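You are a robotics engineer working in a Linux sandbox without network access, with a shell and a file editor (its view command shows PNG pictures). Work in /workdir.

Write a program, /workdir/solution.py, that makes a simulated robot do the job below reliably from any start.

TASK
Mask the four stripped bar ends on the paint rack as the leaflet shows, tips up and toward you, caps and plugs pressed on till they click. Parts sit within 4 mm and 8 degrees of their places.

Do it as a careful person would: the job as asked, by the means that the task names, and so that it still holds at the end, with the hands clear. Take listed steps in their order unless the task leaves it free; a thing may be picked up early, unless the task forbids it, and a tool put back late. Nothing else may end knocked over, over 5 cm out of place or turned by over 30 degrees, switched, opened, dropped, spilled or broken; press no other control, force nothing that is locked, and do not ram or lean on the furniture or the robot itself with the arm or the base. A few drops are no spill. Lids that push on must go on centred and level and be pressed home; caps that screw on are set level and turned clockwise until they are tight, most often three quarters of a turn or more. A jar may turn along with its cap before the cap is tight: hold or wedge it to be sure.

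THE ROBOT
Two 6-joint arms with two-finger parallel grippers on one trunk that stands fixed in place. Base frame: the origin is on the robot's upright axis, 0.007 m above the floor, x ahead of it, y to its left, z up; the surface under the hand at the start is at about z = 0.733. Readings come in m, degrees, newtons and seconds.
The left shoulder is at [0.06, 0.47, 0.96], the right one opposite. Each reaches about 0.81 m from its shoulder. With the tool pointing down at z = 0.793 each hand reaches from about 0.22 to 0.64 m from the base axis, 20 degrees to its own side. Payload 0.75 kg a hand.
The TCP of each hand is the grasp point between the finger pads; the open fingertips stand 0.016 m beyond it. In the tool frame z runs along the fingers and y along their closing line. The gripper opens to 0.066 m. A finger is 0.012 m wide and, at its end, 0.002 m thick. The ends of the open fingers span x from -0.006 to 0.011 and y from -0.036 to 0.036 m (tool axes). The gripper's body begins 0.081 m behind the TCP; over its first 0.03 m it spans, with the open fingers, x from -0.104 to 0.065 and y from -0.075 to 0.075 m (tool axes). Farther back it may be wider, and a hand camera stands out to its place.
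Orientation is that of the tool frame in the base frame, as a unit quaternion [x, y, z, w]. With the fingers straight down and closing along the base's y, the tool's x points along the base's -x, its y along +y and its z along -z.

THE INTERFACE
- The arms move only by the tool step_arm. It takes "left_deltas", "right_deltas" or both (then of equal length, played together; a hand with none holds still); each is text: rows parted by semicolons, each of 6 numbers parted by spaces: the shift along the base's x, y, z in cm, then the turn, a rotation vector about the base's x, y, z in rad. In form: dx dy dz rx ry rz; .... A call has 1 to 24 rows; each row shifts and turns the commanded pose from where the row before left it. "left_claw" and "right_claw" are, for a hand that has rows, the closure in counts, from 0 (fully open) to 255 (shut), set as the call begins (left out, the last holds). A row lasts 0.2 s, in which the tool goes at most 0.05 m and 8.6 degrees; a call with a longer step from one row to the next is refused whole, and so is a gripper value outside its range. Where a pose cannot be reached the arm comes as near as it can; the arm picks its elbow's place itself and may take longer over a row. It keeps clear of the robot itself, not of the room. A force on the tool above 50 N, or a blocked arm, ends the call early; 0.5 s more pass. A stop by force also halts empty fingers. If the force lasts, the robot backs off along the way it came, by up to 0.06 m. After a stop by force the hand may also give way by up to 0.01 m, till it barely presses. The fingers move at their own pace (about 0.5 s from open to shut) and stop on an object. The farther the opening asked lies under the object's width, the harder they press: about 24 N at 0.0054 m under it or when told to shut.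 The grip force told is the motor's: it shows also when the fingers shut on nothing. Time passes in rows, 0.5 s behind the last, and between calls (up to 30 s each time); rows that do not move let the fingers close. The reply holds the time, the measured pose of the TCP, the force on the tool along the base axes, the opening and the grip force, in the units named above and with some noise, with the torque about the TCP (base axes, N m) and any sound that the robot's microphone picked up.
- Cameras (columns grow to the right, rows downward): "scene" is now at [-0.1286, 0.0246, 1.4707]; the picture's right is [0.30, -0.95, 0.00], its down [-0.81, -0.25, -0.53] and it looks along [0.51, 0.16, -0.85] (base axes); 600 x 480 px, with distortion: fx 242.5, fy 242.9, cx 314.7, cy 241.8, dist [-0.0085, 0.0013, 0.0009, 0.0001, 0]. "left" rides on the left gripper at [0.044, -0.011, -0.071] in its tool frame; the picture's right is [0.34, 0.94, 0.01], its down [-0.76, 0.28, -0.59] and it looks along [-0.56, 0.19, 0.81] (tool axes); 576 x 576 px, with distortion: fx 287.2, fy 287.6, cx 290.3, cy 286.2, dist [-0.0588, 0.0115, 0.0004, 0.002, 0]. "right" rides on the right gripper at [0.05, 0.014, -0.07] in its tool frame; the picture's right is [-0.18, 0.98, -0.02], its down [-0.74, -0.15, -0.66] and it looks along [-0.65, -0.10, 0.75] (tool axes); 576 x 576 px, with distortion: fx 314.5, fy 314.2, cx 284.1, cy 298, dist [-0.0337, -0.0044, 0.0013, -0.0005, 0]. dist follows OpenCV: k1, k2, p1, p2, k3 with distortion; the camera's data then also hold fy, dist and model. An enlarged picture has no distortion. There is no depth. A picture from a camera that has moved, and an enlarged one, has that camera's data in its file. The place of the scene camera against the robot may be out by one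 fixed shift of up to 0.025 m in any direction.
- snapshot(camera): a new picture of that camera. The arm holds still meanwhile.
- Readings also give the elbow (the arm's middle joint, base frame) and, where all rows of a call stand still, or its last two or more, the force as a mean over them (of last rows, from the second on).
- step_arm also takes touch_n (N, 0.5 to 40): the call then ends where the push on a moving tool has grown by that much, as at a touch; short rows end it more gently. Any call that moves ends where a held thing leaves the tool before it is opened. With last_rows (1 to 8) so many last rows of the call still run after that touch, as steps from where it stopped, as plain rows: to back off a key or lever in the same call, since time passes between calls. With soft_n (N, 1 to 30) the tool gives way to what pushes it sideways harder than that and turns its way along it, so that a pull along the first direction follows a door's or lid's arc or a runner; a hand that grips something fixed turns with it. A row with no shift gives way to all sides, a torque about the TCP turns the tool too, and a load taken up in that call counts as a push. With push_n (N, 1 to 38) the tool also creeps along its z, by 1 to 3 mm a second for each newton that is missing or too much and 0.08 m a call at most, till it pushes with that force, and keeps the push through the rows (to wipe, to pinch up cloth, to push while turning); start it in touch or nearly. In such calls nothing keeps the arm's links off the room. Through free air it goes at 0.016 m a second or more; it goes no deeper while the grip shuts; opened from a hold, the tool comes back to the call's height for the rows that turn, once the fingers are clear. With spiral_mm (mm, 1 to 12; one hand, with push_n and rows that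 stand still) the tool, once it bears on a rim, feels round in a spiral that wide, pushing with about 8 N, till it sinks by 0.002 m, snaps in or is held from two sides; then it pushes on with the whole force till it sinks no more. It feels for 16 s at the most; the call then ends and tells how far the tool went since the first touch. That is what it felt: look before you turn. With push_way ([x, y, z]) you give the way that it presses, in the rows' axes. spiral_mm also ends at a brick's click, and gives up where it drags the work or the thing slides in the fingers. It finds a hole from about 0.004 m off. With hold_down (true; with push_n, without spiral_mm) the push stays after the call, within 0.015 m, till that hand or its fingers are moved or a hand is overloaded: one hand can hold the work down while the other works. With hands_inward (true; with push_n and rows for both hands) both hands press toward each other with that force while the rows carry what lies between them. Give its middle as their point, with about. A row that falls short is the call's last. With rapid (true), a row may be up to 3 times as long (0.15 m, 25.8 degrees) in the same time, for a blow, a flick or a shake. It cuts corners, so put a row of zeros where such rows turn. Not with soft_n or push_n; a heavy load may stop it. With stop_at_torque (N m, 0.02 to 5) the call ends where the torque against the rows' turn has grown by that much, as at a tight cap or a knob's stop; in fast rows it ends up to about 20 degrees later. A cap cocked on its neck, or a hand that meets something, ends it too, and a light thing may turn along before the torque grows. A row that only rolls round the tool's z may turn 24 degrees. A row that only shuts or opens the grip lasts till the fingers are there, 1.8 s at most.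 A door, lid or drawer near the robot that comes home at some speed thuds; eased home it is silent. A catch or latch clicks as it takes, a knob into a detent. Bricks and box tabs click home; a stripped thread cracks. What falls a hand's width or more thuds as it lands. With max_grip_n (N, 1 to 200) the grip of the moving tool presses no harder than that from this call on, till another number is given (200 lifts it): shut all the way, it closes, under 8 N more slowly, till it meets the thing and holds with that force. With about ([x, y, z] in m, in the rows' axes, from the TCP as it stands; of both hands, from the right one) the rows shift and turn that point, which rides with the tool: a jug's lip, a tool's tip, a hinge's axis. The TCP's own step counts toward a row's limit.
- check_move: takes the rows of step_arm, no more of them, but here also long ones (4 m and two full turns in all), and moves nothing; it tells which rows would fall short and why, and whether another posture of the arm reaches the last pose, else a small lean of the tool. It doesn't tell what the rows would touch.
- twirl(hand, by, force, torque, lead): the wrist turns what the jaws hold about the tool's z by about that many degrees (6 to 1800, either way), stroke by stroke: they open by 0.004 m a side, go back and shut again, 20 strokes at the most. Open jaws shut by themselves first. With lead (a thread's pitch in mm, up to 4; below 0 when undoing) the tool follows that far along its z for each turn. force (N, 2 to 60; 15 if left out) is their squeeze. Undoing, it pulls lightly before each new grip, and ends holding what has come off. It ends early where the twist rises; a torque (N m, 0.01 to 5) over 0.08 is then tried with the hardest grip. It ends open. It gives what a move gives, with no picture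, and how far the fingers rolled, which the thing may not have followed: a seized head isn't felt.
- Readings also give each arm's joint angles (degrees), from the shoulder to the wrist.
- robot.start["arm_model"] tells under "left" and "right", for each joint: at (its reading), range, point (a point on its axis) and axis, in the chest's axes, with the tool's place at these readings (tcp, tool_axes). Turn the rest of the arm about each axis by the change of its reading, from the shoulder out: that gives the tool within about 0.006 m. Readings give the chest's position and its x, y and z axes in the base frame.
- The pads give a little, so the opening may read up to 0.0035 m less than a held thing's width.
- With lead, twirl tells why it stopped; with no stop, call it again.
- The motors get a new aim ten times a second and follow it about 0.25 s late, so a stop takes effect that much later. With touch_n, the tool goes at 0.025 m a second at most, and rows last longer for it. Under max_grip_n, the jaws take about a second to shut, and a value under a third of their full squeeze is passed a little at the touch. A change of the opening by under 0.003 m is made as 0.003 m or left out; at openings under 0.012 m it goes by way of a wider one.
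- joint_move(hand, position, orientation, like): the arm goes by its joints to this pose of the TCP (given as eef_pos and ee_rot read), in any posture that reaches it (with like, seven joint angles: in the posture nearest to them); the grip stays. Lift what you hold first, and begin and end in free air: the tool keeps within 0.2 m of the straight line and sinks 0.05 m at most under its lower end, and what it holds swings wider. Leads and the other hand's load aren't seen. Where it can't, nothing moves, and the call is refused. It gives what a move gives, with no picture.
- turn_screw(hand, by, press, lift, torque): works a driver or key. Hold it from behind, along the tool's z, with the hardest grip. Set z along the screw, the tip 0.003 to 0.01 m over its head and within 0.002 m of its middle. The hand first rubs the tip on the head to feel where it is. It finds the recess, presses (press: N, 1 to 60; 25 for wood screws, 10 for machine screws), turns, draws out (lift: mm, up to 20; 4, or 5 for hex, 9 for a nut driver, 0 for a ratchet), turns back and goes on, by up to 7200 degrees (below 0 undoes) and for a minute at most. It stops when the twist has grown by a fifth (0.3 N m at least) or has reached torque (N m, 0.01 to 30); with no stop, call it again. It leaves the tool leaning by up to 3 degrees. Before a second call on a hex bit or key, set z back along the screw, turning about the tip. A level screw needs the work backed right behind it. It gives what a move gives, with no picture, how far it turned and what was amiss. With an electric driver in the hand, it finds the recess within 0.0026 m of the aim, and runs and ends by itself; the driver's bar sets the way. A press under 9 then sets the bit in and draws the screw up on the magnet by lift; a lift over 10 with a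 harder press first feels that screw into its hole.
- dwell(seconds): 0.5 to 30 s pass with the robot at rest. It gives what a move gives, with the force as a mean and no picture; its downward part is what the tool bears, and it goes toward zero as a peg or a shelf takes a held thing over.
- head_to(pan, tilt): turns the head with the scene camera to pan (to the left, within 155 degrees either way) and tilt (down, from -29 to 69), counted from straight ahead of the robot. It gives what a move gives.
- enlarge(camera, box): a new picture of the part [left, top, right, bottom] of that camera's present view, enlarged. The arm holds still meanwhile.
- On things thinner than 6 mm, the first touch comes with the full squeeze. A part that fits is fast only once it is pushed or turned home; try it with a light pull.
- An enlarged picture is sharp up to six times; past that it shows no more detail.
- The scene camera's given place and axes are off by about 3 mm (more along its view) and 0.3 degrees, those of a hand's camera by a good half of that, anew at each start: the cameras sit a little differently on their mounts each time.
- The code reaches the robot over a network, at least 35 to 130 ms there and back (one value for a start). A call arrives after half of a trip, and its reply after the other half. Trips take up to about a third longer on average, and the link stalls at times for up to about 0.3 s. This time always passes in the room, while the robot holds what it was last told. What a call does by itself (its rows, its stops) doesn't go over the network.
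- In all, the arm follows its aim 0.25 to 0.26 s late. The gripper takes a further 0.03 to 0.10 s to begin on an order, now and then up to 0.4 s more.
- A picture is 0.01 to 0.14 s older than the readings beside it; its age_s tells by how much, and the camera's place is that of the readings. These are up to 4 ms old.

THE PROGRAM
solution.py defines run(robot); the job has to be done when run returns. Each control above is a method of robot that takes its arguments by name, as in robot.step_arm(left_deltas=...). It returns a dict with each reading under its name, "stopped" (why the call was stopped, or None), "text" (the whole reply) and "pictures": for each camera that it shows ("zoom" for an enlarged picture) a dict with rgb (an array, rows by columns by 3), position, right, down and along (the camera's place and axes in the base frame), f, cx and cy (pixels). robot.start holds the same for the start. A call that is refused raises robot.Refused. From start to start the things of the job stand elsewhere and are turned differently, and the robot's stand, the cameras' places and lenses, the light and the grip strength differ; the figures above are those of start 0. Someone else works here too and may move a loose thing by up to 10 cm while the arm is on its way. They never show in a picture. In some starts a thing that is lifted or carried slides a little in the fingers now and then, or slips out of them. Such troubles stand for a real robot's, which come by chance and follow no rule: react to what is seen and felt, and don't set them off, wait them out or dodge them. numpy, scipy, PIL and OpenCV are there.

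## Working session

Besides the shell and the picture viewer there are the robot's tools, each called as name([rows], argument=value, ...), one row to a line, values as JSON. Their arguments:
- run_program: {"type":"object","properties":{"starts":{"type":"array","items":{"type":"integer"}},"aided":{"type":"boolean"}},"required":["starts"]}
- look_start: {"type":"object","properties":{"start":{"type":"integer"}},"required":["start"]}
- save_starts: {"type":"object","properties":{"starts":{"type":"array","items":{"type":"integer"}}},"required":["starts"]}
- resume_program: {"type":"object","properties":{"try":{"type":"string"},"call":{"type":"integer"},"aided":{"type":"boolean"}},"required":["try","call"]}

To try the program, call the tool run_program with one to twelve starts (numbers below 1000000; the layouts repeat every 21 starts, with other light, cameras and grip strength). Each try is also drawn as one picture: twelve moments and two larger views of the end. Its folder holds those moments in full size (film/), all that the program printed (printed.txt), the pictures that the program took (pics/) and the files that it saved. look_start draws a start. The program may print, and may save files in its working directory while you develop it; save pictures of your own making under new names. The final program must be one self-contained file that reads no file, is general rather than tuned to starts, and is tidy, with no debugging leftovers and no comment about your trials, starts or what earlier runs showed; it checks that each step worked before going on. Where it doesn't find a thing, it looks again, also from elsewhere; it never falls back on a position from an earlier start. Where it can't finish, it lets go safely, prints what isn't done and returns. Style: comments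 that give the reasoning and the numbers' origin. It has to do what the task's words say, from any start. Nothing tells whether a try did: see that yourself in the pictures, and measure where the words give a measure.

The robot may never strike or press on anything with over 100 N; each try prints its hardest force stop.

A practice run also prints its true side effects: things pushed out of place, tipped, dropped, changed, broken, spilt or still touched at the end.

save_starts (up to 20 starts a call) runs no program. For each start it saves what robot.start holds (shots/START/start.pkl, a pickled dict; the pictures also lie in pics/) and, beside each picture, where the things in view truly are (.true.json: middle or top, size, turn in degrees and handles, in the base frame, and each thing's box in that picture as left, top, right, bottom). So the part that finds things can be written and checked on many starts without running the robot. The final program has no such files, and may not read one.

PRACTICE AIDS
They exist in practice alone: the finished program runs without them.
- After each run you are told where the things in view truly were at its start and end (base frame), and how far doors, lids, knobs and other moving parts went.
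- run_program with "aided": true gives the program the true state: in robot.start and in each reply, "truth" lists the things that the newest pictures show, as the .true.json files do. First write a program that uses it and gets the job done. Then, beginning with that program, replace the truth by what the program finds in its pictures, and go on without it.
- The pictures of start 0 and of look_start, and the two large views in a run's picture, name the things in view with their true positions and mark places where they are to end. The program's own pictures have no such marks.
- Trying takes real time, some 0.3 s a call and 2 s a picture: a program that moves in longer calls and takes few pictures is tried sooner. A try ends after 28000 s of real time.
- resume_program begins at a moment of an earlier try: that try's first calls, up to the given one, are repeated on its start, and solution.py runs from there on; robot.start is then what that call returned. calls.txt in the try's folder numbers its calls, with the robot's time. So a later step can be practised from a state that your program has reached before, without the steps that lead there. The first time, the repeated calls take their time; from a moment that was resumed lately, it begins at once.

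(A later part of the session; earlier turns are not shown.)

```bash
cd /workdir && cat src/f_search.py && cat tools/tops.py && ls data/top
```

```text
# ---------------------------------------------------------------- finding things

# Hue (degrees) and saturation ranges of the parts' tops, wide enough for the cameras' colour casts.
# Shape tells the parts apart; colour only rules out look-alikes such as the painted bar ends.
COLOURS = {"collar": ((140, 220), (.22, 1)), "cap": ((-5, 39), (.45, 1)), "plug": ((27, 70), (.45, 1)),
           "spindle": ((8, 55), (.15, .68)), "bar": ((-60, 300), (0, .38))}
# The circles on top of an upright part: their height and radii, and a radius with plain colour (mm).
TOP_CIRCLES = {"collar": (8.5, (16, 11.5), 14), "cap": (14, (15.5,), 7), "plug": (25.5, (10.3,), 5),
               "spindle": (69, (9.8,), 4), "bar": (RING_HEIGHT, (16, 11), 13.5)}
# Which way is down in a part's own frame when it lies on its side: the faces of its convex hull.
ON_SIDE = {"spindle": [(1, 0, .08)], "collar": [], "cap": [EX], "plug": [EX],
           "bar": [(.075, .993, -.089), (.075, -.993, -.089)]}


def has_colour(kind, rgb, slack=0):
    """Which of these colours (... x 3) a part of that kind may have. Its shaded sides need a slack of 1."""
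    hue, saturation, value = cv2.cvtColor(np.float32(rgb).reshape(-1, 1, 3) / 255, cv2.COLOR_RGB2HSV)[:, 0].T
    hue = (hue + 60) % 360 - 60
    (hue_low, hue_high), (low, high) = COLOURS[kind] + slack * np.array([[-7, 7], [-.12, .18]])
    return ((hue >= hue_low) & (hue <= hue_high) & (saturation >= low) & (saturation <= high)
            & (value > (.18 if kind == "bar" else 0)))


def shows_colour(picture, thing, pose):
    """Whether the picture has a part's colour where it would show at this pose.

    A cap or plug that could be anywhere has to have more of it: wood and its glints come close to their hues.
    """
    points = thing.shape.skin[::7]
    points = apply(pose, points[~thing.shape.hides(inverse(pose)[:3, 3], points)])
    pixels = picture.project(points[picture.shows(points, thing)])
    share = .66 if thing.kind in CLICKING and not thing.known else .45
    return len(pixels) > 0 and has_colour(thing.kind, sample(picture.smooth, pixels), slack=1).mean() > share


def is_double(picture, kind, pose):
    """Whether what shows at this pose is mostly a known part of the same kind."""
    behind = 3 * apply(pose, SHAPES[kind].skin[::7])
    return any(isinstance(owner, Thing) and owner.kind == kind and hides(behind).mean() > .55
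               for owner, _, _, hides in picture.covers)


def standing(kind, place, yaw=0.0):
    """The pose of a thing that stands upright at that place."""
    if kind == "bar":  # its ring is taller than its tube, so it tips forward a little
        return frame(place + .3 * MM * EZ, rot(EZ * yaw) @ rot(EY * 1.1 * DEG))
    return frame(place, rot(EZ * yaw))


def lying(world, kind, place, down, yaw_step):
    """The poses, at all yaws, of a part that rests on that place with `down` (own frame) downward."""
    tip = rot(unit(np.cross(down, -EZ) + 1e-9 * EY) * angle_between(np.array(down), -EZ))
    skin = world.skin(SHAPES[kind], frame(R=tip))
    centred = frame(-np.r_[skin[:, :2].mean(0), skin[:, 2].min()], tip)
    yaws = np.arange(0, 360, yaw_step) if kind == "bar" or abs(tip[2, 2]) < .999 else [0]
    return [frame(place, rot(EZ * yaw * DEG)) @ centred for yaw in yaws]


class TopView:
    """A picture laid out on the table's plane, a pixel per mm; rows follow x and columns y."""
    CORNER, SIZE = np.array([.16, -.64]), (680, 1280)  # all that the arms can reach

    def __init__(self, world, picture):
        self.world, self.picture, self.level = world, picture, world.table
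        camera = world.camera(picture)[0]
        self.eye, back = camera[:3, 3], inverse(camera)
        lens = np.r_[np.c_[np.eye(2) * picture.f, picture.centre], [EZ]]
        plane = lens @ np.c_[back[:3, 1] * MM, back[:3, 0] * MM, apply(back, np.r_[self.CORNER, self.level])]
        self.rgb, self.covered = (
            cv2.warpPerspective(image, plane, self.SIZE[::-1], flags=cv2.INTER_LINEAR | cv2.WARP_INVERSE_MAP)
            for image in (picture.rgb, picture.rgb.any(2).astype(np.uint8)))
        rows, columns = np.ogrid[:self.SIZE[0], :self.SIZE[1]]
        behind = plane[2, 0] * columns + plane[2, 1] * rows + plane[2, 2] < .02
        self.rgb[behind] = self.covered[behind] = 0
        self.field = edge_field(self.rgb)

    def magnification(self, height):
        return (self.eye[2] - self.level) / (self.eye[2] - self.level - height)

    def foot(self, column, row, height):
        """The place on the table under a point of that height which shows at this pixel."""
        shown = self.CORNER + np.array([row, column]) * MM
        return np.r_[self.eye[:2] + (shown - self.eye[:2]) / self.magnification(height), self.level]

    def pixels(self, points):
        shown = self.eye[:2] + (points[:, :2] - self.eye[:2]) * self.magnification(points[:, 2:] - self.level)
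        return (shown - self.CORNER)[:, ::-1] / MM

    def share(self, bare, points):
        """The share of these points that show against what was bare."""
        return sample(bare, self.pixels(points) * len(bare) / self.SIZE[0]).mean()

    def circles(self, kind):
        """Places where the top of an upright part of that kind seems to be, likeliest first."""
        height, radii, plain = TOP_CIRCLES[kind]
        height *= self.world.scale * MM
        size = self.world.scale * self.magnification(height)
        v, u = np.mgrid[-24:25, -24:25]
        ring = sum(np.exp(-(np.hypot(u, v) - radius * size) ** 2 / 1.5) for radius in radii)
        scores = sum(cv2.filter2D(channel, -1, wave(2 * np.arctan2(v, u)) * ring / ring.sum())
                     for channel, wave in zip(self.field, (np.cos, np.sin)))
        angle = np.arange(16) * np.pi / 8
        # Bare metal and yellow are light; that rules out holes and shadows of the same tint.
        middling = np.median(self.rgb[self.covered > 0][::50], 0)
        dimmest = {"bar": .8 * np.median(middling), "plug": middling * [1, 1, 0]}.get(kind, 0)
        places = []
        for _, column, row in peaks(scores, .3, 4):
            colour = np.median(sample(self.rgb, [column, row] + plain * size * np.c_[np.cos(angle), np.sin(angle)]), 0)
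            if has_colour(kind, colour)[0] and (colour >= dimmest).all():
                places.append(self.foot(column, row, height))
        return places

    def boards(self, half_x, half_y, height, yaws):
        """Places and yaws at which a board's top face (sizes in mm) seems to be, likeliest first."""
        height *= self.world.scale * MM
        half_x, half_y = (round(half * self.world.scale * self.magnification(height) / 2) for half in (half_x, half_y))
        cos, sin = edge_field(cv2.resize(self.rgb, None, fx=.5, fy=.5, interpolation=cv2.INTER_AREA))
        found = []
        for yaw in yaws:
            turn = cv2.getRotationMatrix2D((cos.shape[1] / 2, cos.shape[0] / 2), yaw / DEG, 1)
            upright = cv2.warpAffine(np.float32(cos * np.cos(2 * yaw) - sin * np.sin(2 * yaw)), turn,
                                     cos.shape[::-1], flags=cv2.INTER_LINEAR | cv2.WARP_INVERSE_MAP)
            ends = cv2.dilate(cv2.blur(upright, (1, 2 * half_x + 1)), np.ones((1, 2)))
            sides = cv2.dilate(cv2.blur(-upright, (2 * half_y + 1, 1)), np.ones((2, 1)))
            edges = np.array([np.roll(ends, half_y, 1), np.roll(ends, -half_y, 1),
                              np.roll(sides, half_x, 0), np.roll(sides, -half_x, 0)])
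            for score, column, row in peaks(edges.mean(0) + edges.min(0), .5, 10)[:3]:
                found.append((score, self.foot(*(2 * turn @ [column, row, 1] - .5), height), yaw))
        return [entry[1:] for entry in sorted(found, key=lambda entry: -entry[0])]

    def strays(self, kind, bare):
        """Places where something of that kind's colour shows on what was bare, likeliest first."""
        explained = np.zeros(self.SIZE, np.uint8)
        for thing in self.world.known():
            pose = self.world.pose(thing)
            points = thing.shape.skin if thing.kind in ORDER else thing.shape.edges[:, :3]
            for pixel in self.pixels(apply(pose, points * self.world.scale)).clip(-9999, 9999):
                cv2.circle(explained, (int(pixel[0]), int(pixel[1])), 5, 1, -1)
        coloured = cv2.dilate(np.uint8(has_colour(kind, self.rgb, slack=.5).reshape(self.SIZE)), np.ones((5, 5)))
        open_ground = cv2.resize(bare, self.SIZE[::-1]) & cv2.erode(self.covered, np.ones((9, 9))) & (1 - explained)
        scores = cv2.GaussianBlur(np.hypot(*self.field) ** 2 * coloured * open_ground, (0, 0), 12)
        return [self.foot(column, row, 12 * MM) for _, column, row in peaks(scores, .03, 20)]


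def clearance(world, points):
    """How high these points are over the table and the boards."""
    gap = points[:, 2].min() - world.table
    for board in world.known("rack") + world.known("holder"):
        local, size = apply(inverse(world.pose(board)), points), np.array(BOARDS[board.kind]) * world.scale * MM
        gap = (local[(abs(local[:, :2]) < size[:2] - 2.5 * MM).all(1), 2] - size[2]).min(initial=gap)
    return gap


def adopt(world, picture, thing, sighting, height=None):
    """Enter a thing where its line of sight has it that high over the table, or else at rest on something."""
    pose, eye = world.from_picture(picture, sighting.pose), world.camera(picture)[0][:3, 3]
    upright = thing.kind in BOARDS or pose[2, 2] > np.cos(10 * DEG)
    if upright:
        pose = standing(thing.kind, pose[:3, 3], heading(pose[:3, 0]))
    skin, ray = world.skin(thing.shape, pose), (pose[:3, 3] - eye) / (pose[2, 3] - eye[2])
    if height is None:
        lift = min(world.table - skin[:, 2].min() + steps(0, 18, .4) * MM,
                   key=lambda lift: abs(clearance(world, skin + ray * lift)) + .1 * abs(lift))
    else:
        lift = world.table + height - pose[2, 3]
    # Its size in the picture tells its height to about 7 mm. What shows far higher is caught on other things.
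    caught = not upright and lift < -16 * MM
    world.put_on_table(thing, pose if caught else shifted(pose, ray * lift), lies_flat=upright)
    world.loosen(thing.slot, spread(7 * caught, 0))
    thing.known = bool(world.absorb(picture, {thing: sighting}))
    if thing.known:
        world.add_cover(picture, thing)


def search_freedom(world, pose):
    """How far a fit may stray from a rough pose: mostly along the view, while the scale is vague."""
    freedom = spread(2, 2)
    freedom[:3, :3] += np.outer(pose[:3, 3], pose[:3, 3]) * (.04 if len(world.known()) < 3 else .006) ** 2
    return freedom


def is_taken(world, place):
    return any(np.linalg.norm(world.pose(thing)[:3, 3] - place) < .015 for thing in world.known() if thing.kind in ORDER)


def find_at(world, picture, kind, places, floor, height=None):
    """Enter the missing parts of a kind at those of the places where one shows best."""
    found = []
    for place in places:
        if not is_taken(world, place):
            yaws = np.arange(0, 360, 3) * DEG if kind == "bar" else [0]
            poses = [world.to_picture(picture, standing(kind, place, yaw)) for yaw in yaws]
            sighting = picture.best_fit(SHAPES[kind], poses, 3 * MM, search_freedom(world, poses[0]))
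            if sighting and sighting.quality > floor:
                found.append((sighting, place))
    for sighting, place in sorted(found, key=lambda entry: -entry[0].quality):
        if world.missing(kind) and not is_taken(world, place) and not is_double(picture, kind, sighting.pose):
            adopt(world, picture, world.missing(kind)[0], sighting, height)


def find_upright(world, picture, floor=.52):
    """Search a picture for the boards and upright parts whose places aren't known.

    A part's true outline fits with a quality of 0.55 to 0.9, a wrong one with up to about 0.5.
    """
    for kind in ("cap", "collar", "spindle", "bar"):
        if world.missing(kind):
            find_at(world, picture, kind, TopView(world, picture).circles(kind)[:18 if kind == "bar" else 50], floor)
    if not world.rack.known:  # it faces the robot
        boards = TopView(world, picture).boards(*BOARDS["rack"], np.arange(-36, 37, 1.2) * DEG)
        find_board(world, picture, world.rack, [standing("rack", *board) for board in boards[:12]])
    holes = np.outer([-1.5, -.5, .5, 1.5], EY * PLUG_PITCH * world.scale * MM)
    if not world.holder.known:  # it is under a row of plugs, or at any angle under a last one
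        tops = TopView(world, picture).circles("plug")[:20]
        pairs = [(a, heading(b - a) + np.pi / 2) for a, b in combinations(tops, 2)
                 if abs(np.linalg.norm(b - a) / (PLUG_PITCH * world.scale * MM) - [1, 2, 3]).min() < .12]
        for rows in (pairs, product(tops[:6], np.arange(0, 180, 2) * DEG)):
            if not world.holder.known:
                find_board(world, picture, world.holder, [standing("holder", *row) @ frame(hole) for row in rows for hole in holes])
    if world.holder.known and world.missing("plug"):
        height = HOLE_FLOOR * world.scale * MM
        find_at(world, picture, "plug", apply(world.pose(world.holder), holes + EZ * height), floor, height)


def find_board(world, picture, thing, poses):
    """A board's true outline fits with a quality of 0.75 or more, the grain of the table with up to 0.45."""
    poses = [world.to_picture(picture, pose) for pose in poses]
    sighting = poses and picture.best_fit(thing.shape, poses, 3 * MM, search_freedom(world, poses[0]), tries=5)
    if sighting and sighting.quality > .55:
        adopt(world, picture, thing, sighting, 0)


def polished(picture, thing, sighting):
    """A fit reaches only 2 mm far. So try turns and distances round it, till nothing better turns up."""
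    turns = [rot(np.multiply(turn, DEG)) for turn in product((-13, 0, 13), (-13, 0, 13), (-4, 0, 4))]
    while True:
        middle = apply(sighting.pose, thing.shape.skin.mean(0))
        poses = [frame(middle * distance, turn) @ frame(-middle) @ sighting.pose for turn in turns for distance in (.97, 1, 1.03)]
        better = picture.best_fit(thing.shape, poses, 4 * MM, spread(8, 8), thing, tries=6)
        if not better or better.merit < 1.02 * sighting.merit:
            return sighting
        sighting = better


def find_fallen(world, picture, thing, bare, floor):
    """Search a picture for a part that lies on any of its faces or leans on something."""
    kind, view = thing.kind, TopView(world, picture)
    if kind == "bar":
        leaning_ways = [rot(EX * roll * DEG) @ [slope, 0, -1] for roll in range(-120, 121, 30) for slope in (-.3, 0, .3, .6)]
    else:
        leaning_ways = [rot(EY * tilt * DEG) @ -EZ for tilt in range(15, 91 if kind == "collar" else 180, 15)]
    reach, places, sightings = np.ptp(thing.shape.skin, axis=0).max() / 3 + 10 * MM, view.strays(kind, bare), []
    for downs, count in (([-EZ, *ON_SIDE[kind]] + [EZ] * (kind not in ("collar", "bar")), 6), (leaning_ways, 2)):
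        for place in places[:count]:
            poses = [pose for down in downs for pose in lying(world, kind, place, down, 12 if reach < .03 else 6)]
            sighting = world.sight(picture, thing, poses, reach, spread(8, 8), .4)
            if sighting and view.share(bare, world.skin(thing.shape, world.from_picture(picture, sighting.pose))) > .6:
                sightings.append(sighting)
        if any(sighting.quality > (.75 if kind == "bar" else .62) for sighting in sightings):
            break
    sightings.sort(key=lambda sighting: -sighting.merit)
    if kind == "bar":
        sightings = [polished(picture, thing, sighting) for sighting in sightings[:3]]
    best = max(sightings, key=lambda sighting: sighting.merit, default=None)
    if best and best.quality > floor:
        adopt(world, picture, thing, best)


def find_on_seat(world, picture, thing, number, swing):
    """Look for a part anywhere along a seat or cocked at its mouth, a bar end swung by up to so many degrees."""
    kind = thing.kind
    seat, travel = world.seat(kind, number), TRAVEL[kind] * world.scale * MM
    offsets = [frame(EZ * proud) for proud in steps(0, travel, 3 * MM)]
    offsets += [frame(EZ * (travel - depth * MM), rot(rot(EZ * way * DEG) @ EY * tilt * DEG))
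                for depth, tilt in ((7, 8), (3, 8), (5, 16), (2, 16), (2, 25), (0, 34))
                for way in ((0,) if kind == "bar" else range(0, 360, 45 if tilt < 20 else 20))]
    poses = [seat @ frame(R=rot(EZ * yaw * DEG)) @ offset
             for yaw in (steps(-swing, swing, 4) if kind == "bar" else (0,)) for offset in offsets]
    sighting = world.sight(picture, thing, poses, 3 * MM, floor=.38 if thing.known else .45)
    if sighting:
        seen = inverse(seat) @ world.from_picture(picture, sighting.pose)
        straight = seat @ frame(EZ * (inverse(seat) @ poses[sighting.choice])[2, 3], rot(EZ * heading(seen[:3, 0])))
        world.put_on_seat(thing, number, poses[sighting.choice] if seen[2, 2] < np.cos(6 * DEG) else straight)
    thing.known = bool(sighting and world.absorb(picture, {thing: sighting}))
    # A click tells more than a picture. A bar end's height shows poorly, and its cap will press it home.
    slack = 7 if kind in CLICKING and world.clicks_owed(number) <= 0 else 4.5 if kind == "bar" else 2.8
    thing.home = thing.known and world.proud(thing) < slack * MM
    for other in world.known():
        if thing.home and kind in ("bar", "cap") and other.kind in ("collar", "bar") and other.seat == number:
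            other.home = True
    return thing.known


def find_swung(world, picture, thing, swing, floor=.45):
    """Look for a mounted bar end, or its plug, that may have swung by up to so many degrees."""
    pivot, yaws = world.seat("bar", thing.seat), steps(-swing, swing, 2.5) * DEG
    poses = [pivot @ frame(R=rot(EZ * yaw)) @ inverse(pivot) @ world.pose(thing) for yaw in yaws]
    sighting = world.sight(picture, thing, poses, 4 * MM, floor=floor)
    if not sighting:
        return False
    world.swing(thing.seat, yaws[sighting.choice])
    world.jostle(thing.seat)
    found = bool(world.absorb(picture, {thing: sighting}))
    world.prepare(picture)
    return found


def find_flipped(world, picture, cap):
    """A cap has nearly the same outline either way up. From close by, its bore tells which way it is.

    The bore's circle scores about 0.85 on the open face, and up to 0.45 on the closed one.
    """
    pose, flip = world.expected(picture, cap)[0], frame(EZ * CAP_HEIGHT * MM, rot(EX * np.pi))
    closed = pose[:3, 3] @ pose[:3, 2] < 0
    face = pose @ flip if closed else pose
    (_, pixels, normals), per_mm = picture.outline(CAP_BORE, face, cap), picture.f * MM / face[2, 3]
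    if len(pixels) > 30 and unit(face[:3, 3]) @ face[:3, 2] > .4:
        if (picture.shift_scores(pixels, normals, 1.5 * per_mm, per_mm)[0].max() > .55) == closed:
            world.put_on_table(cap, world.from_picture(picture, pose @ flip), 2, lies_flat=False)


def find_mounted(world, picture, kind):
    for number in world.open_seats(kind):
        base = world.seat_on(kind, number)[0]
        if world.missing(kind) and base and base.known:
            find_on_seat(world, picture, world.missing(kind)[0], number, 40)
    world.prepare(picture)


def find_missing(world, picture, bare, floor):
    """Search a picture for all whose place isn't known: on the open seats, upright, and fallen."""
    for kind in ORDER:
        find_mounted(world, picture, kind)
    find_upright(world, picture, max(floor, .52))
    for kind in ORDER:
        for thing in world.missing(kind):
            find_fallen(world, picture, thing, bare, floor)


def stitched(tiles):
    """One picture's data from enlarged parts of the same view."""
    f = tiles[0]["f"]
    corners = np.array([(np.array(corner) - (tile["cx"], tile["cy"])) * f / tile["f"]
                        for tile in tiles for corner in ((0, 0), np.shape(tile["rgb"])[1::-1])])
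    centre, size = -corners.min(0), tuple(int(n) for n in np.ptp(corners, axis=0))
    rgb = np.zeros(size[::-1] + (3,), np.uint8)
    for tile in tiles:
        zoom = f / tile["f"]
        place = np.c_[np.eye(2) * zoom, centre - zoom * np.array([tile["cx"], tile["cy"]])]
        source = np.ascontiguousarray(tile["rgb"], np.uint8)
        core = np.pad(np.ones(np.subtract(source.shape[:2], 6), np.uint8), 3)
        inner = cv2.warpAffine(core, place, size, flags=cv2.INTER_NEAREST) > 0
        rgb[inner] = cv2.warpAffine(source, place, size, flags=cv2.INTER_CUBIC)[inner]
    return dict(tiles[0], rgb=rgb, cx=centre[0], cy=centre[1])


# first overview + world of runs -> data/top/run.pkl
import sys;sys.path.insert(0,'/workdir/tools')
from rep import *
quiet();os.makedirs('/workdir/data/top',exist_ok=True)
for run in sys.argv[1:]:
    s=sorted(glob.glob('/workdir/runs/%s/s0*.pkl'%run))[0];R=Play(run)
    n=[i for i,l in enumerate(R.L) if l[0]=='enlarge' and l[1]['camera']=='scene'][0];R.n=n
    d=stitched([R.enlarge()['pictures']['zoom'] for _ in range(6)])
    pickle.dump((pickle.load(open(s,'rb')),d),open('/workdir/data/top/%s.pkl'%run.split('start')[1],'wb'))
207.pkl
208.pkl
210.pkl
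211.pkl
212.pkl
213.pkl
214.pkl
222.pkl
230.pkl
231.pkl
232.pkl
233.pkl
234.pkl
235.pkl
236.pkl
237.pkl
238.pkl
239.pkl
240.pkl
241.pkl
244.pkl
245.pkl
246.pkl
247.pkl
300.pkl
301.pkl
302.pkl
304.pkl
309.pkl
310.pkl
429.pkl
430.pkl
431.pkl
432.pkl
433.pkl
434.pkl
435.pkl
436.pkl
437.pkl
438.pkl
439.pkl
440.pkl
```

```bash
cd /workdir && cat src/i_job.py | head -330
```

```text
# ---------------------------------------------------------------- the job

# How far under its width the grip is told to close on each kind, in mm. 3 mm gives about 6 N,
# which leaves the thin cap round; 8 mm gives the full force.
SQUEEZE = {"spindle": 8, "collar": 3.8, "bar": 8, "cap": 3, "plug": 8}
PATIENCE = {"spindle": 4, "collar": 2, "bar": 4, "cap": 2, "plug": 1}  # how often a stall is met with more force


def leaning(side, x, y, z, azimuth=0, lean=0):
    """A tool pose given for the right arm (m, degrees), mirrored for the left one."""
    mirror = -1 if side == "left" else 1
    return frame([x, mirror * y, z], rot(EZ * mirror * azimuth * DEG) @ rot(EY * (180 - lean) * DEG))


def same_spin(kind, pose, like):
    """A part's pose with the spin of `like`, if the part is round."""
    return pose if kind == "bar" else spun(pose, like)


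class Job:
    def __init__(self, robot):
        self.robot = robot
        self.world = World(robot.start)
        self.arms = {side: Arm(robot, self.world, side) for side in SIDES}
        self.wide = self.clutter = self.schedule = None
        self.tries = Counter()  # goes at mending each mounted part
        self.setbacks = 0       # mishaps since a part last went on
        self.snap_force = {}    # what each cap has clicked at

    # ---- getting about

    def travel(self, arm, tool, opening=None):
        """Take a hand, with what it holds, over everything to a pose in free air."""
        world, goal = self.world, arm.joints_for(tool, 0)
        if self.clutter is None:  # nothing is known yet, but the hands start well over the table
            return arm.follow(eased([arm.q] + joint_line(arm.q, goal))[1:])
        hand = [finger_points(opening or arm.opening), body_points(world, arm.side)]
        hand += [world.skin(thing.shape, inverse(arm.tool) @ world.pose(thing))[::7]
                 for thing in world.known() if thing.hand == arm.side]
        room = Room(world, self.clutter)
        for _ in range(3):
            with suppress(FellShort):  # this can happen where the wrist is straight; from there it goes on well
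                return arm.follow(route(room, arm.side, arm.q, goal, np.vstack(hand)), opening=opening)
        raise Mishap("the %s arm doesn't get there" % arm.side)

    def park(self, *sides):
        """Over its own shoulder's line a hand is out of the scene camera's view and the other's way."""
        for side in sides:
            tool = leaning(side, .3, -.45, self.world.table + .31)
            if np.linalg.norm(self.arms[side].tool[:3, 3] - tool[:3, 3]) > .04:
                self.travel(self.arms[side], tool)

    # ---- looking

    def overview(self):
        """The whole work area from the scene camera, put together from six enlarged parts."""
        self.park(*SIDES)
        corners = np.array([(x, y, self.world.table) for x in (.2, .84) for y in (-.56, .56)])
        pixels = self.wide.project(apply(inverse(self.wide.told), corners))
        low, high = np.maximum(pixels.min(0), 0), np.minimum(pixels.max(0), self.wide.size)
        tile = self.wide.size * ((high - low) / (2.85, 1.9) / self.wide.size).max()
        boxes = [np.r_[u, v, u + tile[0], v + tile[1]] for v in (low[1], high[1] - tile[1])
                 for u in np.linspace(low[0], high[0] - tile[0], 3)]
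        picture = Picture("scene", stitched([
            self.robot.enlarge(camera="scene", box=[int(edge) for edge in box])["pictures"]["zoom"] for box in boxes]))
        self.world.prepare(picture)
        return picture

    def get_to_know(self):
        """Find the things, then learn where the hands truly are."""
        world = self.world
        self.park(*SIDES)
        self.robot.head_to(pan=(0, 9, -9)[self.setbacks % 3], tilt=50)
        self.wide = Picture("scene", self.robot.snapshot(camera="scene")["pictures"]["scene"])
        picture = self.overview()
        find_upright(world, picture)
        if len(world.known()) < len(world.things) / 2:
            raise Mishap("most of the parts don't show")
        self.clutter = Clutter(world, picture)
        for arm in self.arms.values():
            self.calibrate(arm)
        if len(world.known()) < len(world.things):
            # A part that wasn't found is one of the patches of clutter that are under 5 cm wide.
            picture = self.take_stock(cv2.morphologyEx(self.clutter.bare, cv2.MORPH_CLOSE, np.ones((13, 13))))
        self.clutter = Clutter(world, picture)
        self.schedule = Schedule(world, self.clutter)

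    def viewpoints(self, side):
        """Tool poses in free air from which a hand's camera looks over the table."""
        room = Room(self.world, self.clutter)
        grid = product((.28, .36, .44, .52), (-.42, -.3, -.18, -.06, .06), self.world.table + np.array([.17, .25]),
                       (-60, 10, 80, 140), (0, 22))
        tools = [leaning(side, *entry) for entry in grid]
        return [tool for tool in tools
                if posture_cost(arm_joints(side, tool)) < 1.5 and room.hand_cost(side, tool, WIDEST, -.03 * EZ) < .1]

    def calibrate(self, arm):
        """Learn an arm's joint offsets from the four views that tell the most."""
        world, useful = self.world, 0
        views = [(tool, world.preview(arm.side, arm_joints(arm.side, tool))) for tool in self.viewpoints(arm.side)]
        for _ in range(10):
            # A bearing is good to about 2 mrad.
            gains = [np.linalg.slogdet(np.eye(len(H)) + H @ world.P @ H.T / .002 ** 2)[1] * (len(H) >= 8) for _, H in views]
            self.travel(arm, views.pop(np.argmax(gains))[0])
            useful += world.recognise(arm.picture())
            if useful == 4:
                return self.park(arm.side)
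        raise Mishap("the %s hand's camera doesn't show the parts" % arm.side)

    def look(self, arm, *bodies, but=()):
        """Look closely at some (kind, pose) and learn from what shows; returns the picture and the sightings."""
        picture = arm.picture(np.vstack([self.world.skin(SHAPES[kind], pose)[::10] for kind, pose in bodies]))
        return picture, self.world.observe(picture, [thing for thing in self.world.known() if thing not in but])

    def sees(self, arm, thing):
        """Look closely at a part; returns whether it shows about where it was."""
        self.world.loosen(thing.slot, spread([.7, .7, 0], [0, 0, .5]))
        picture, seen = self.look(arm, (thing.kind, self.world.pose(thing)))
        if thing in seen and thing.kind == "cap" and thing.seat is None:
            find_flipped(self.world, picture, thing)
        return thing in seen

    def look_at_held(self, arm, thing, *bodies, but=()):
        """See how a part sits in the fingers, where it may have slid or swung."""
        world = self.world
        held = inverse(arm.tool) @ world.pose(thing)
        to_origin = lever(held[:3, 3] - PAD)
        world.loosen(thing.slot, to_origin @ spread([.6, .1, .6], [.4, 1.2, .4]) @ to_origin.T)
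        picture, seen = self.look(arm, (thing.kind, world.pose(thing)), *bodies, but=[thing, *but])
        poses = [arm.tool @ frame(PAD + EZ * slid * MM, rot(EY * swing * DEG)) @ frame(-PAD) @ held
                 for slid in (-4, 0, 4) for swing in range(-44, 45, 4)]
        near = world.match(picture, [thing]).get(thing)
        wide = world.sight(picture, thing, poses, 8 * MM, floor=.36)
        if wide and (not near or wide.merit > 1.2 * near.merit):
            world.put_in_hand(thing, arm.side, inverse(arm.tool) @ world.from_picture(picture, wide.pose), spread(3, 4))
            near = wide
        if not near or not world.absorb(picture, {thing: near}):
            raise Mishap("the %s doesn't show in the hand" % thing.kind)
        return picture

    def look_at_seat(self, arm, thing, number):
        """See a held part and its seat in one picture; returns the seat."""
        world, kind = self.world, thing.kind
        bars = [world.mounted("bar", number)] if kind == "plug" else []
        picture = self.look_at_held(arm, thing, (kind, world.seat(kind, number) @ frame(EZ * TRAVEL[kind] * MM / 3)), but=bars)
        if not all(find_swung(world, picture, bar, 10) for bar in bars):
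            raise Mishap("a bar end's mouth doesn't show where it was")
        return world.seat(kind, number)

    def inspect(self, arm, thing):
        """Look whether a part that was left on its seat is all the way on."""
        world, kind, number = self.world, thing.kind, thing.seat
        bars = [world.mounted("bar", number)] if kind == "plug" else []
        world.jostle(number)
        seat = world.seat(kind, number)
        picture, _ = self.look(arm, (kind, seat), (kind, seat @ frame(EZ * TRAVEL[kind] * MM)), but=[thing, *bars])
        if bars and find_swung(world, picture, thing, 20):
            world.observe(picture, bars)
        if not any(find_on_seat(world, picture, thing, number, swing) for swing in (6, 40)):
            raise Mishap("the %s doesn't show on its seat" % kind)

    def look_at_swing(self, arm, thing):
        """See how far a mounted bar end, or its plug, has swung round."""
        world = self.world
        bar, plug = (world.mounted(kind, thing.seat) for kind in ("bar", "plug"))
        picture, _ = self.look(arm, (thing.kind, world.pose(thing)), but=[bar, plug])
        # From above, the bare tube mirrors the table, and its edges are faint.
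        if not (plug and find_swung(world, picture, plug, 20) or find_swung(world, picture, bar, 20, floor=.3)):
            raise Mishap("a mounted %s doesn't show where it was" % thing.kind)

    def take_stock(self, bare=None):
        """Look over the whole table for what has moved or gone missing; returns the picture."""
        world, bare = self.world, self.clutter.bare if bare is None else bare
        picture = self.overview()
        for bar in world.known("bar"):
            if bar.seat is not None and not find_swung(world, picture, bar, 30):
                find_swung(world, picture, bar, 180)
        seen = world.observe(picture, world.known())
        for kind in (*ORDER[::-1], "holder"):  # from the top down, as each part hides those under it
            for thing in world.known(kind):
                if thing not in seen and not world.is_covered(thing) and world.in_view(picture, thing):
                    world.lose(thing)
            if kind in ORDER and world.missing(kind):
                world.prepare(picture)
                find_mounted(world, picture, kind)
        world.prepare(picture)
        find_missing(world, picture, bare, .6)
        self.search_by_hand(bare)
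        return picture

    def search_by_hand(self, bare):
        """What the scene camera can't see may show to a hand, most likely near where it last was.

        Each view takes in what the others left out, and makes do with a poorer fit.
        """
        world = self.world
        lost = [thing.last_place for thing in world.things if not thing.known]
        if not lost:
            return
        ground = np.array(list(product(np.arange(.22, .75, .03), np.arange(-.5, .51, .03), [world.table])))
        views, unseen = [], 1 + 30 * np.exp(-cKDTree(lost).query(ground[:, :2])[0] / .07)
        for side in SIDES:
            for tool in self.viewpoints(side):
                camera = tool @ world.mounts[side]
                places, steep = apply(inverse(camera), ground), unit(camera[:3, 3] - ground)[:, 2]
                views.append((side, tool, (abs(places[:, :2]).max(1) < .85 * places[:, 2]) * (steep > .6) * steep))
        for floor in np.linspace(.58, .5, 10):
            side, tool, shown = views.pop(np.argmax([view[2] @ unseen for view in views]))
            unseen *= 1 - .8 * shown
            self.park(*set(SIDES) - {side})
            self.travel(self.arms[side], tool, WIDEST)
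            picture = self.arms[side].picture()
            world.observe(picture, world.known())
            find_missing(world, picture, bare, floor)
            if len(world.known()) == len(world.things):
                return
        raise Mishap("a %s is nowhere to be seen" % next(thing.kind for thing in world.things if not thing.known))

    # ---- handling

    def approach(self, arm, thing, carry, way=way_up):
        """Hover over a part and look at it; returns the exact tool pose for the carry and the way back from it."""
        world, tool = self.world, carry.start @ inverse(carry.held)
        way = way(tool) if callable(way) else way
        self.park(*set(SIDES) - {arm.side})
        arm.parted = carry.opening
        self.travel(arm, shifted(tool, way), arm.parted)
        if thing.seat is not None and thing.kind in ("bar", "plug"):
            self.look_at_swing(arm, thing)
        elif thing.seat is not None:
            if world.is_cocked(thing, 5) and thing.kind == "cap" or not self.sees(arm, thing):
                self.inspect(arm, thing)
        else:
            if not self.sees(arm, thing):
                world.lose(thing)
            if not thing.known or np.linalg.norm((world.pose(thing) - carry.start)[:3, 3]) > 6 * MM:
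                raise Mishap("the %s isn't where it was" % thing.kind)
        return same_spin(thing.kind, world.pose(thing), carry.start) @ inverse(carry.held), way

    def descend(self, arm, tool, way):
        if arm.correction(shifted(tool, way), PAD, unit(way), 3 * MM, .02)[0] > 1:
            arm.line(shifted(tool, .8 * way))
        arm.line(shifted(tool, unit(way) * MM), 8 * MM)
        if not arm.settle(tool, across=1 * MM, along=1 * MM):
            arm.back_off(shifted(tool, way))
            raise Mishap("the fingers met something on their way down")

    def let_go(self, arm, way):
        arm.relax()
        arm.grip(arm.parted)
        arm.line(shifted(arm.tool, way))

    def pick(self, arm, thing, carry):
        world, kind = self.world, thing.kind
        width = WIDTH[kind] * world.scale * MM
        tool, way = self.approach(arm, thing, carry)
        self.descend(arm, tool, way)
        arm.grip(width - SQUEEZE[kind] * MM, gently=SQUEEZE[kind] < 5)
        if not (arm.holds and -4.5 * MM < arm.opening - width < 2 * MM):  # the pads give by up to 3.5 mm
            self.let_go(arm, way)
            raise Mishap("the fingers missed the %s" % kind)
        held = inverse(arm.tool) @ tool @ carry.held
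        turn = rot(EY * twist_between(carry.held, held)[4])
        slid = (apply(held @ inverse(carry.held), PAD) - PAD) * [1, 0, 1]
        held = frame(PAD + slid, turn) @ frame(-PAD) @ carry.held
        to_origin = lever(held[:3, 3] - PAD)
        world.put_in_hand(thing, arm.side, held, to_origin @ spread([.5, .4, .5], [1, 1.5, 1]) @ to_origin.T)
        arm.line(shifted(arm.tool, way))
        self.look_at_held(arm, thing)

    def aim(self, arm, thing, pose):
        """The tool pose that puts the held part at this pose, and the part's origin in the tool."""
        now = self.world.pose(thing)
        held = inverse(arm.tool) @ now
        return same_spin(thing.kind, pose, now) @ inverse(held), held[:3, 3]

    def bring(self, arm, thing, carry, way):
        """Carry the held part to that far short of the carry's end."""
        held = same_spin(thing.kind, inverse(arm.tool) @ self.world.pose(thing), carry.held)
        self.travel(arm, shifted(carry.end @ inverse(held), way))

    def set_down(self, arm, thing, carry):
        world, kind = self.world, thing.kind
        self.bring(arm, thing, carry, EZ * 20 * MM)
        with suppress(Mishap):  # even a part that doesn't show is safest on the table
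            self.look_at_held(arm, thing)
        tool, point = self.aim(arm, thing, carry.end)
        arm.line(shifted(tool, EZ * 3 * MM), 8 * MM)
        arm.settle(shifted(tool, EZ * 3 * MM), point, across=3 * MM, along=2 * MM)
        arm.line(tool, strain=STILL)
        pose = world.pose(thing)
        if pose[2, 2] > .9:
            pose = standing(kind, np.r_[pose[:2, 3], world.table], heading(pose[:3, 0]))
        world.put_on_table(thing, pose, 3, lies_flat=pose[2, 2] > .9)
        self.let_go(arm, way_up(tool))

    def sweep(self, thing):
        carry, way = self.schedule.sweep(thing)
        arm = self.arms[carry.side]
        tool, way = self.approach(arm, thing, carry, way)
        self.descend(arm, tool, way)
        self.world.lose(thing)
        stroke = (carry.end - carry.start)[:3, 3]
        arm.line(shifted(tool, stroke), 4 * MM, strain=STILL)
        arm.back_off(shifted(tool, way + .6 * stroke))
        self.take_stock()

    def line_up(self, arm, thing, number):
        """Hold a part 2 mm before its seat, by pictures that show both.

        Returns whether it got there, the tool's pose with the part home, the part's origin in the
        tool, and the seat's axis.
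        """
        world, kind = self.world, thing.kind
        travel = TRAVEL[kind] * world.scale * MM
        for gap, across in ((8 * MM, 2 * MM), (2 * MM, .9 * MM)):
            seat = self.look_at_seat(arm, thing, number)
            axis, (home, point) = seat[:3, 2], self.aim(arm, thing, seat)
            goal = shifted(home, axis * (travel + gap))
            if not np.isfinite(posture_cost(arm.joints_for(home, arm.q[3]), spare=0)):
                raise Mishap("the %s has turned too far in the fingers" % kind)
            if gap > 5 * MM:
                arm.line(goal, 6 * MM)
            there = arm.settle(goal, point, axis, across, gap / 4 + 1.3 * MM)
        return there, home, point, axis

    def slide(self, arm, home, point, axis, travel, end, patience):
        """Edge a part along its seat till it is `end` short of home; returns whether it has entered.

        Steps are short till it is past the chamfers. Each time it stalls it is wiggled, under 1.5 N more.
```

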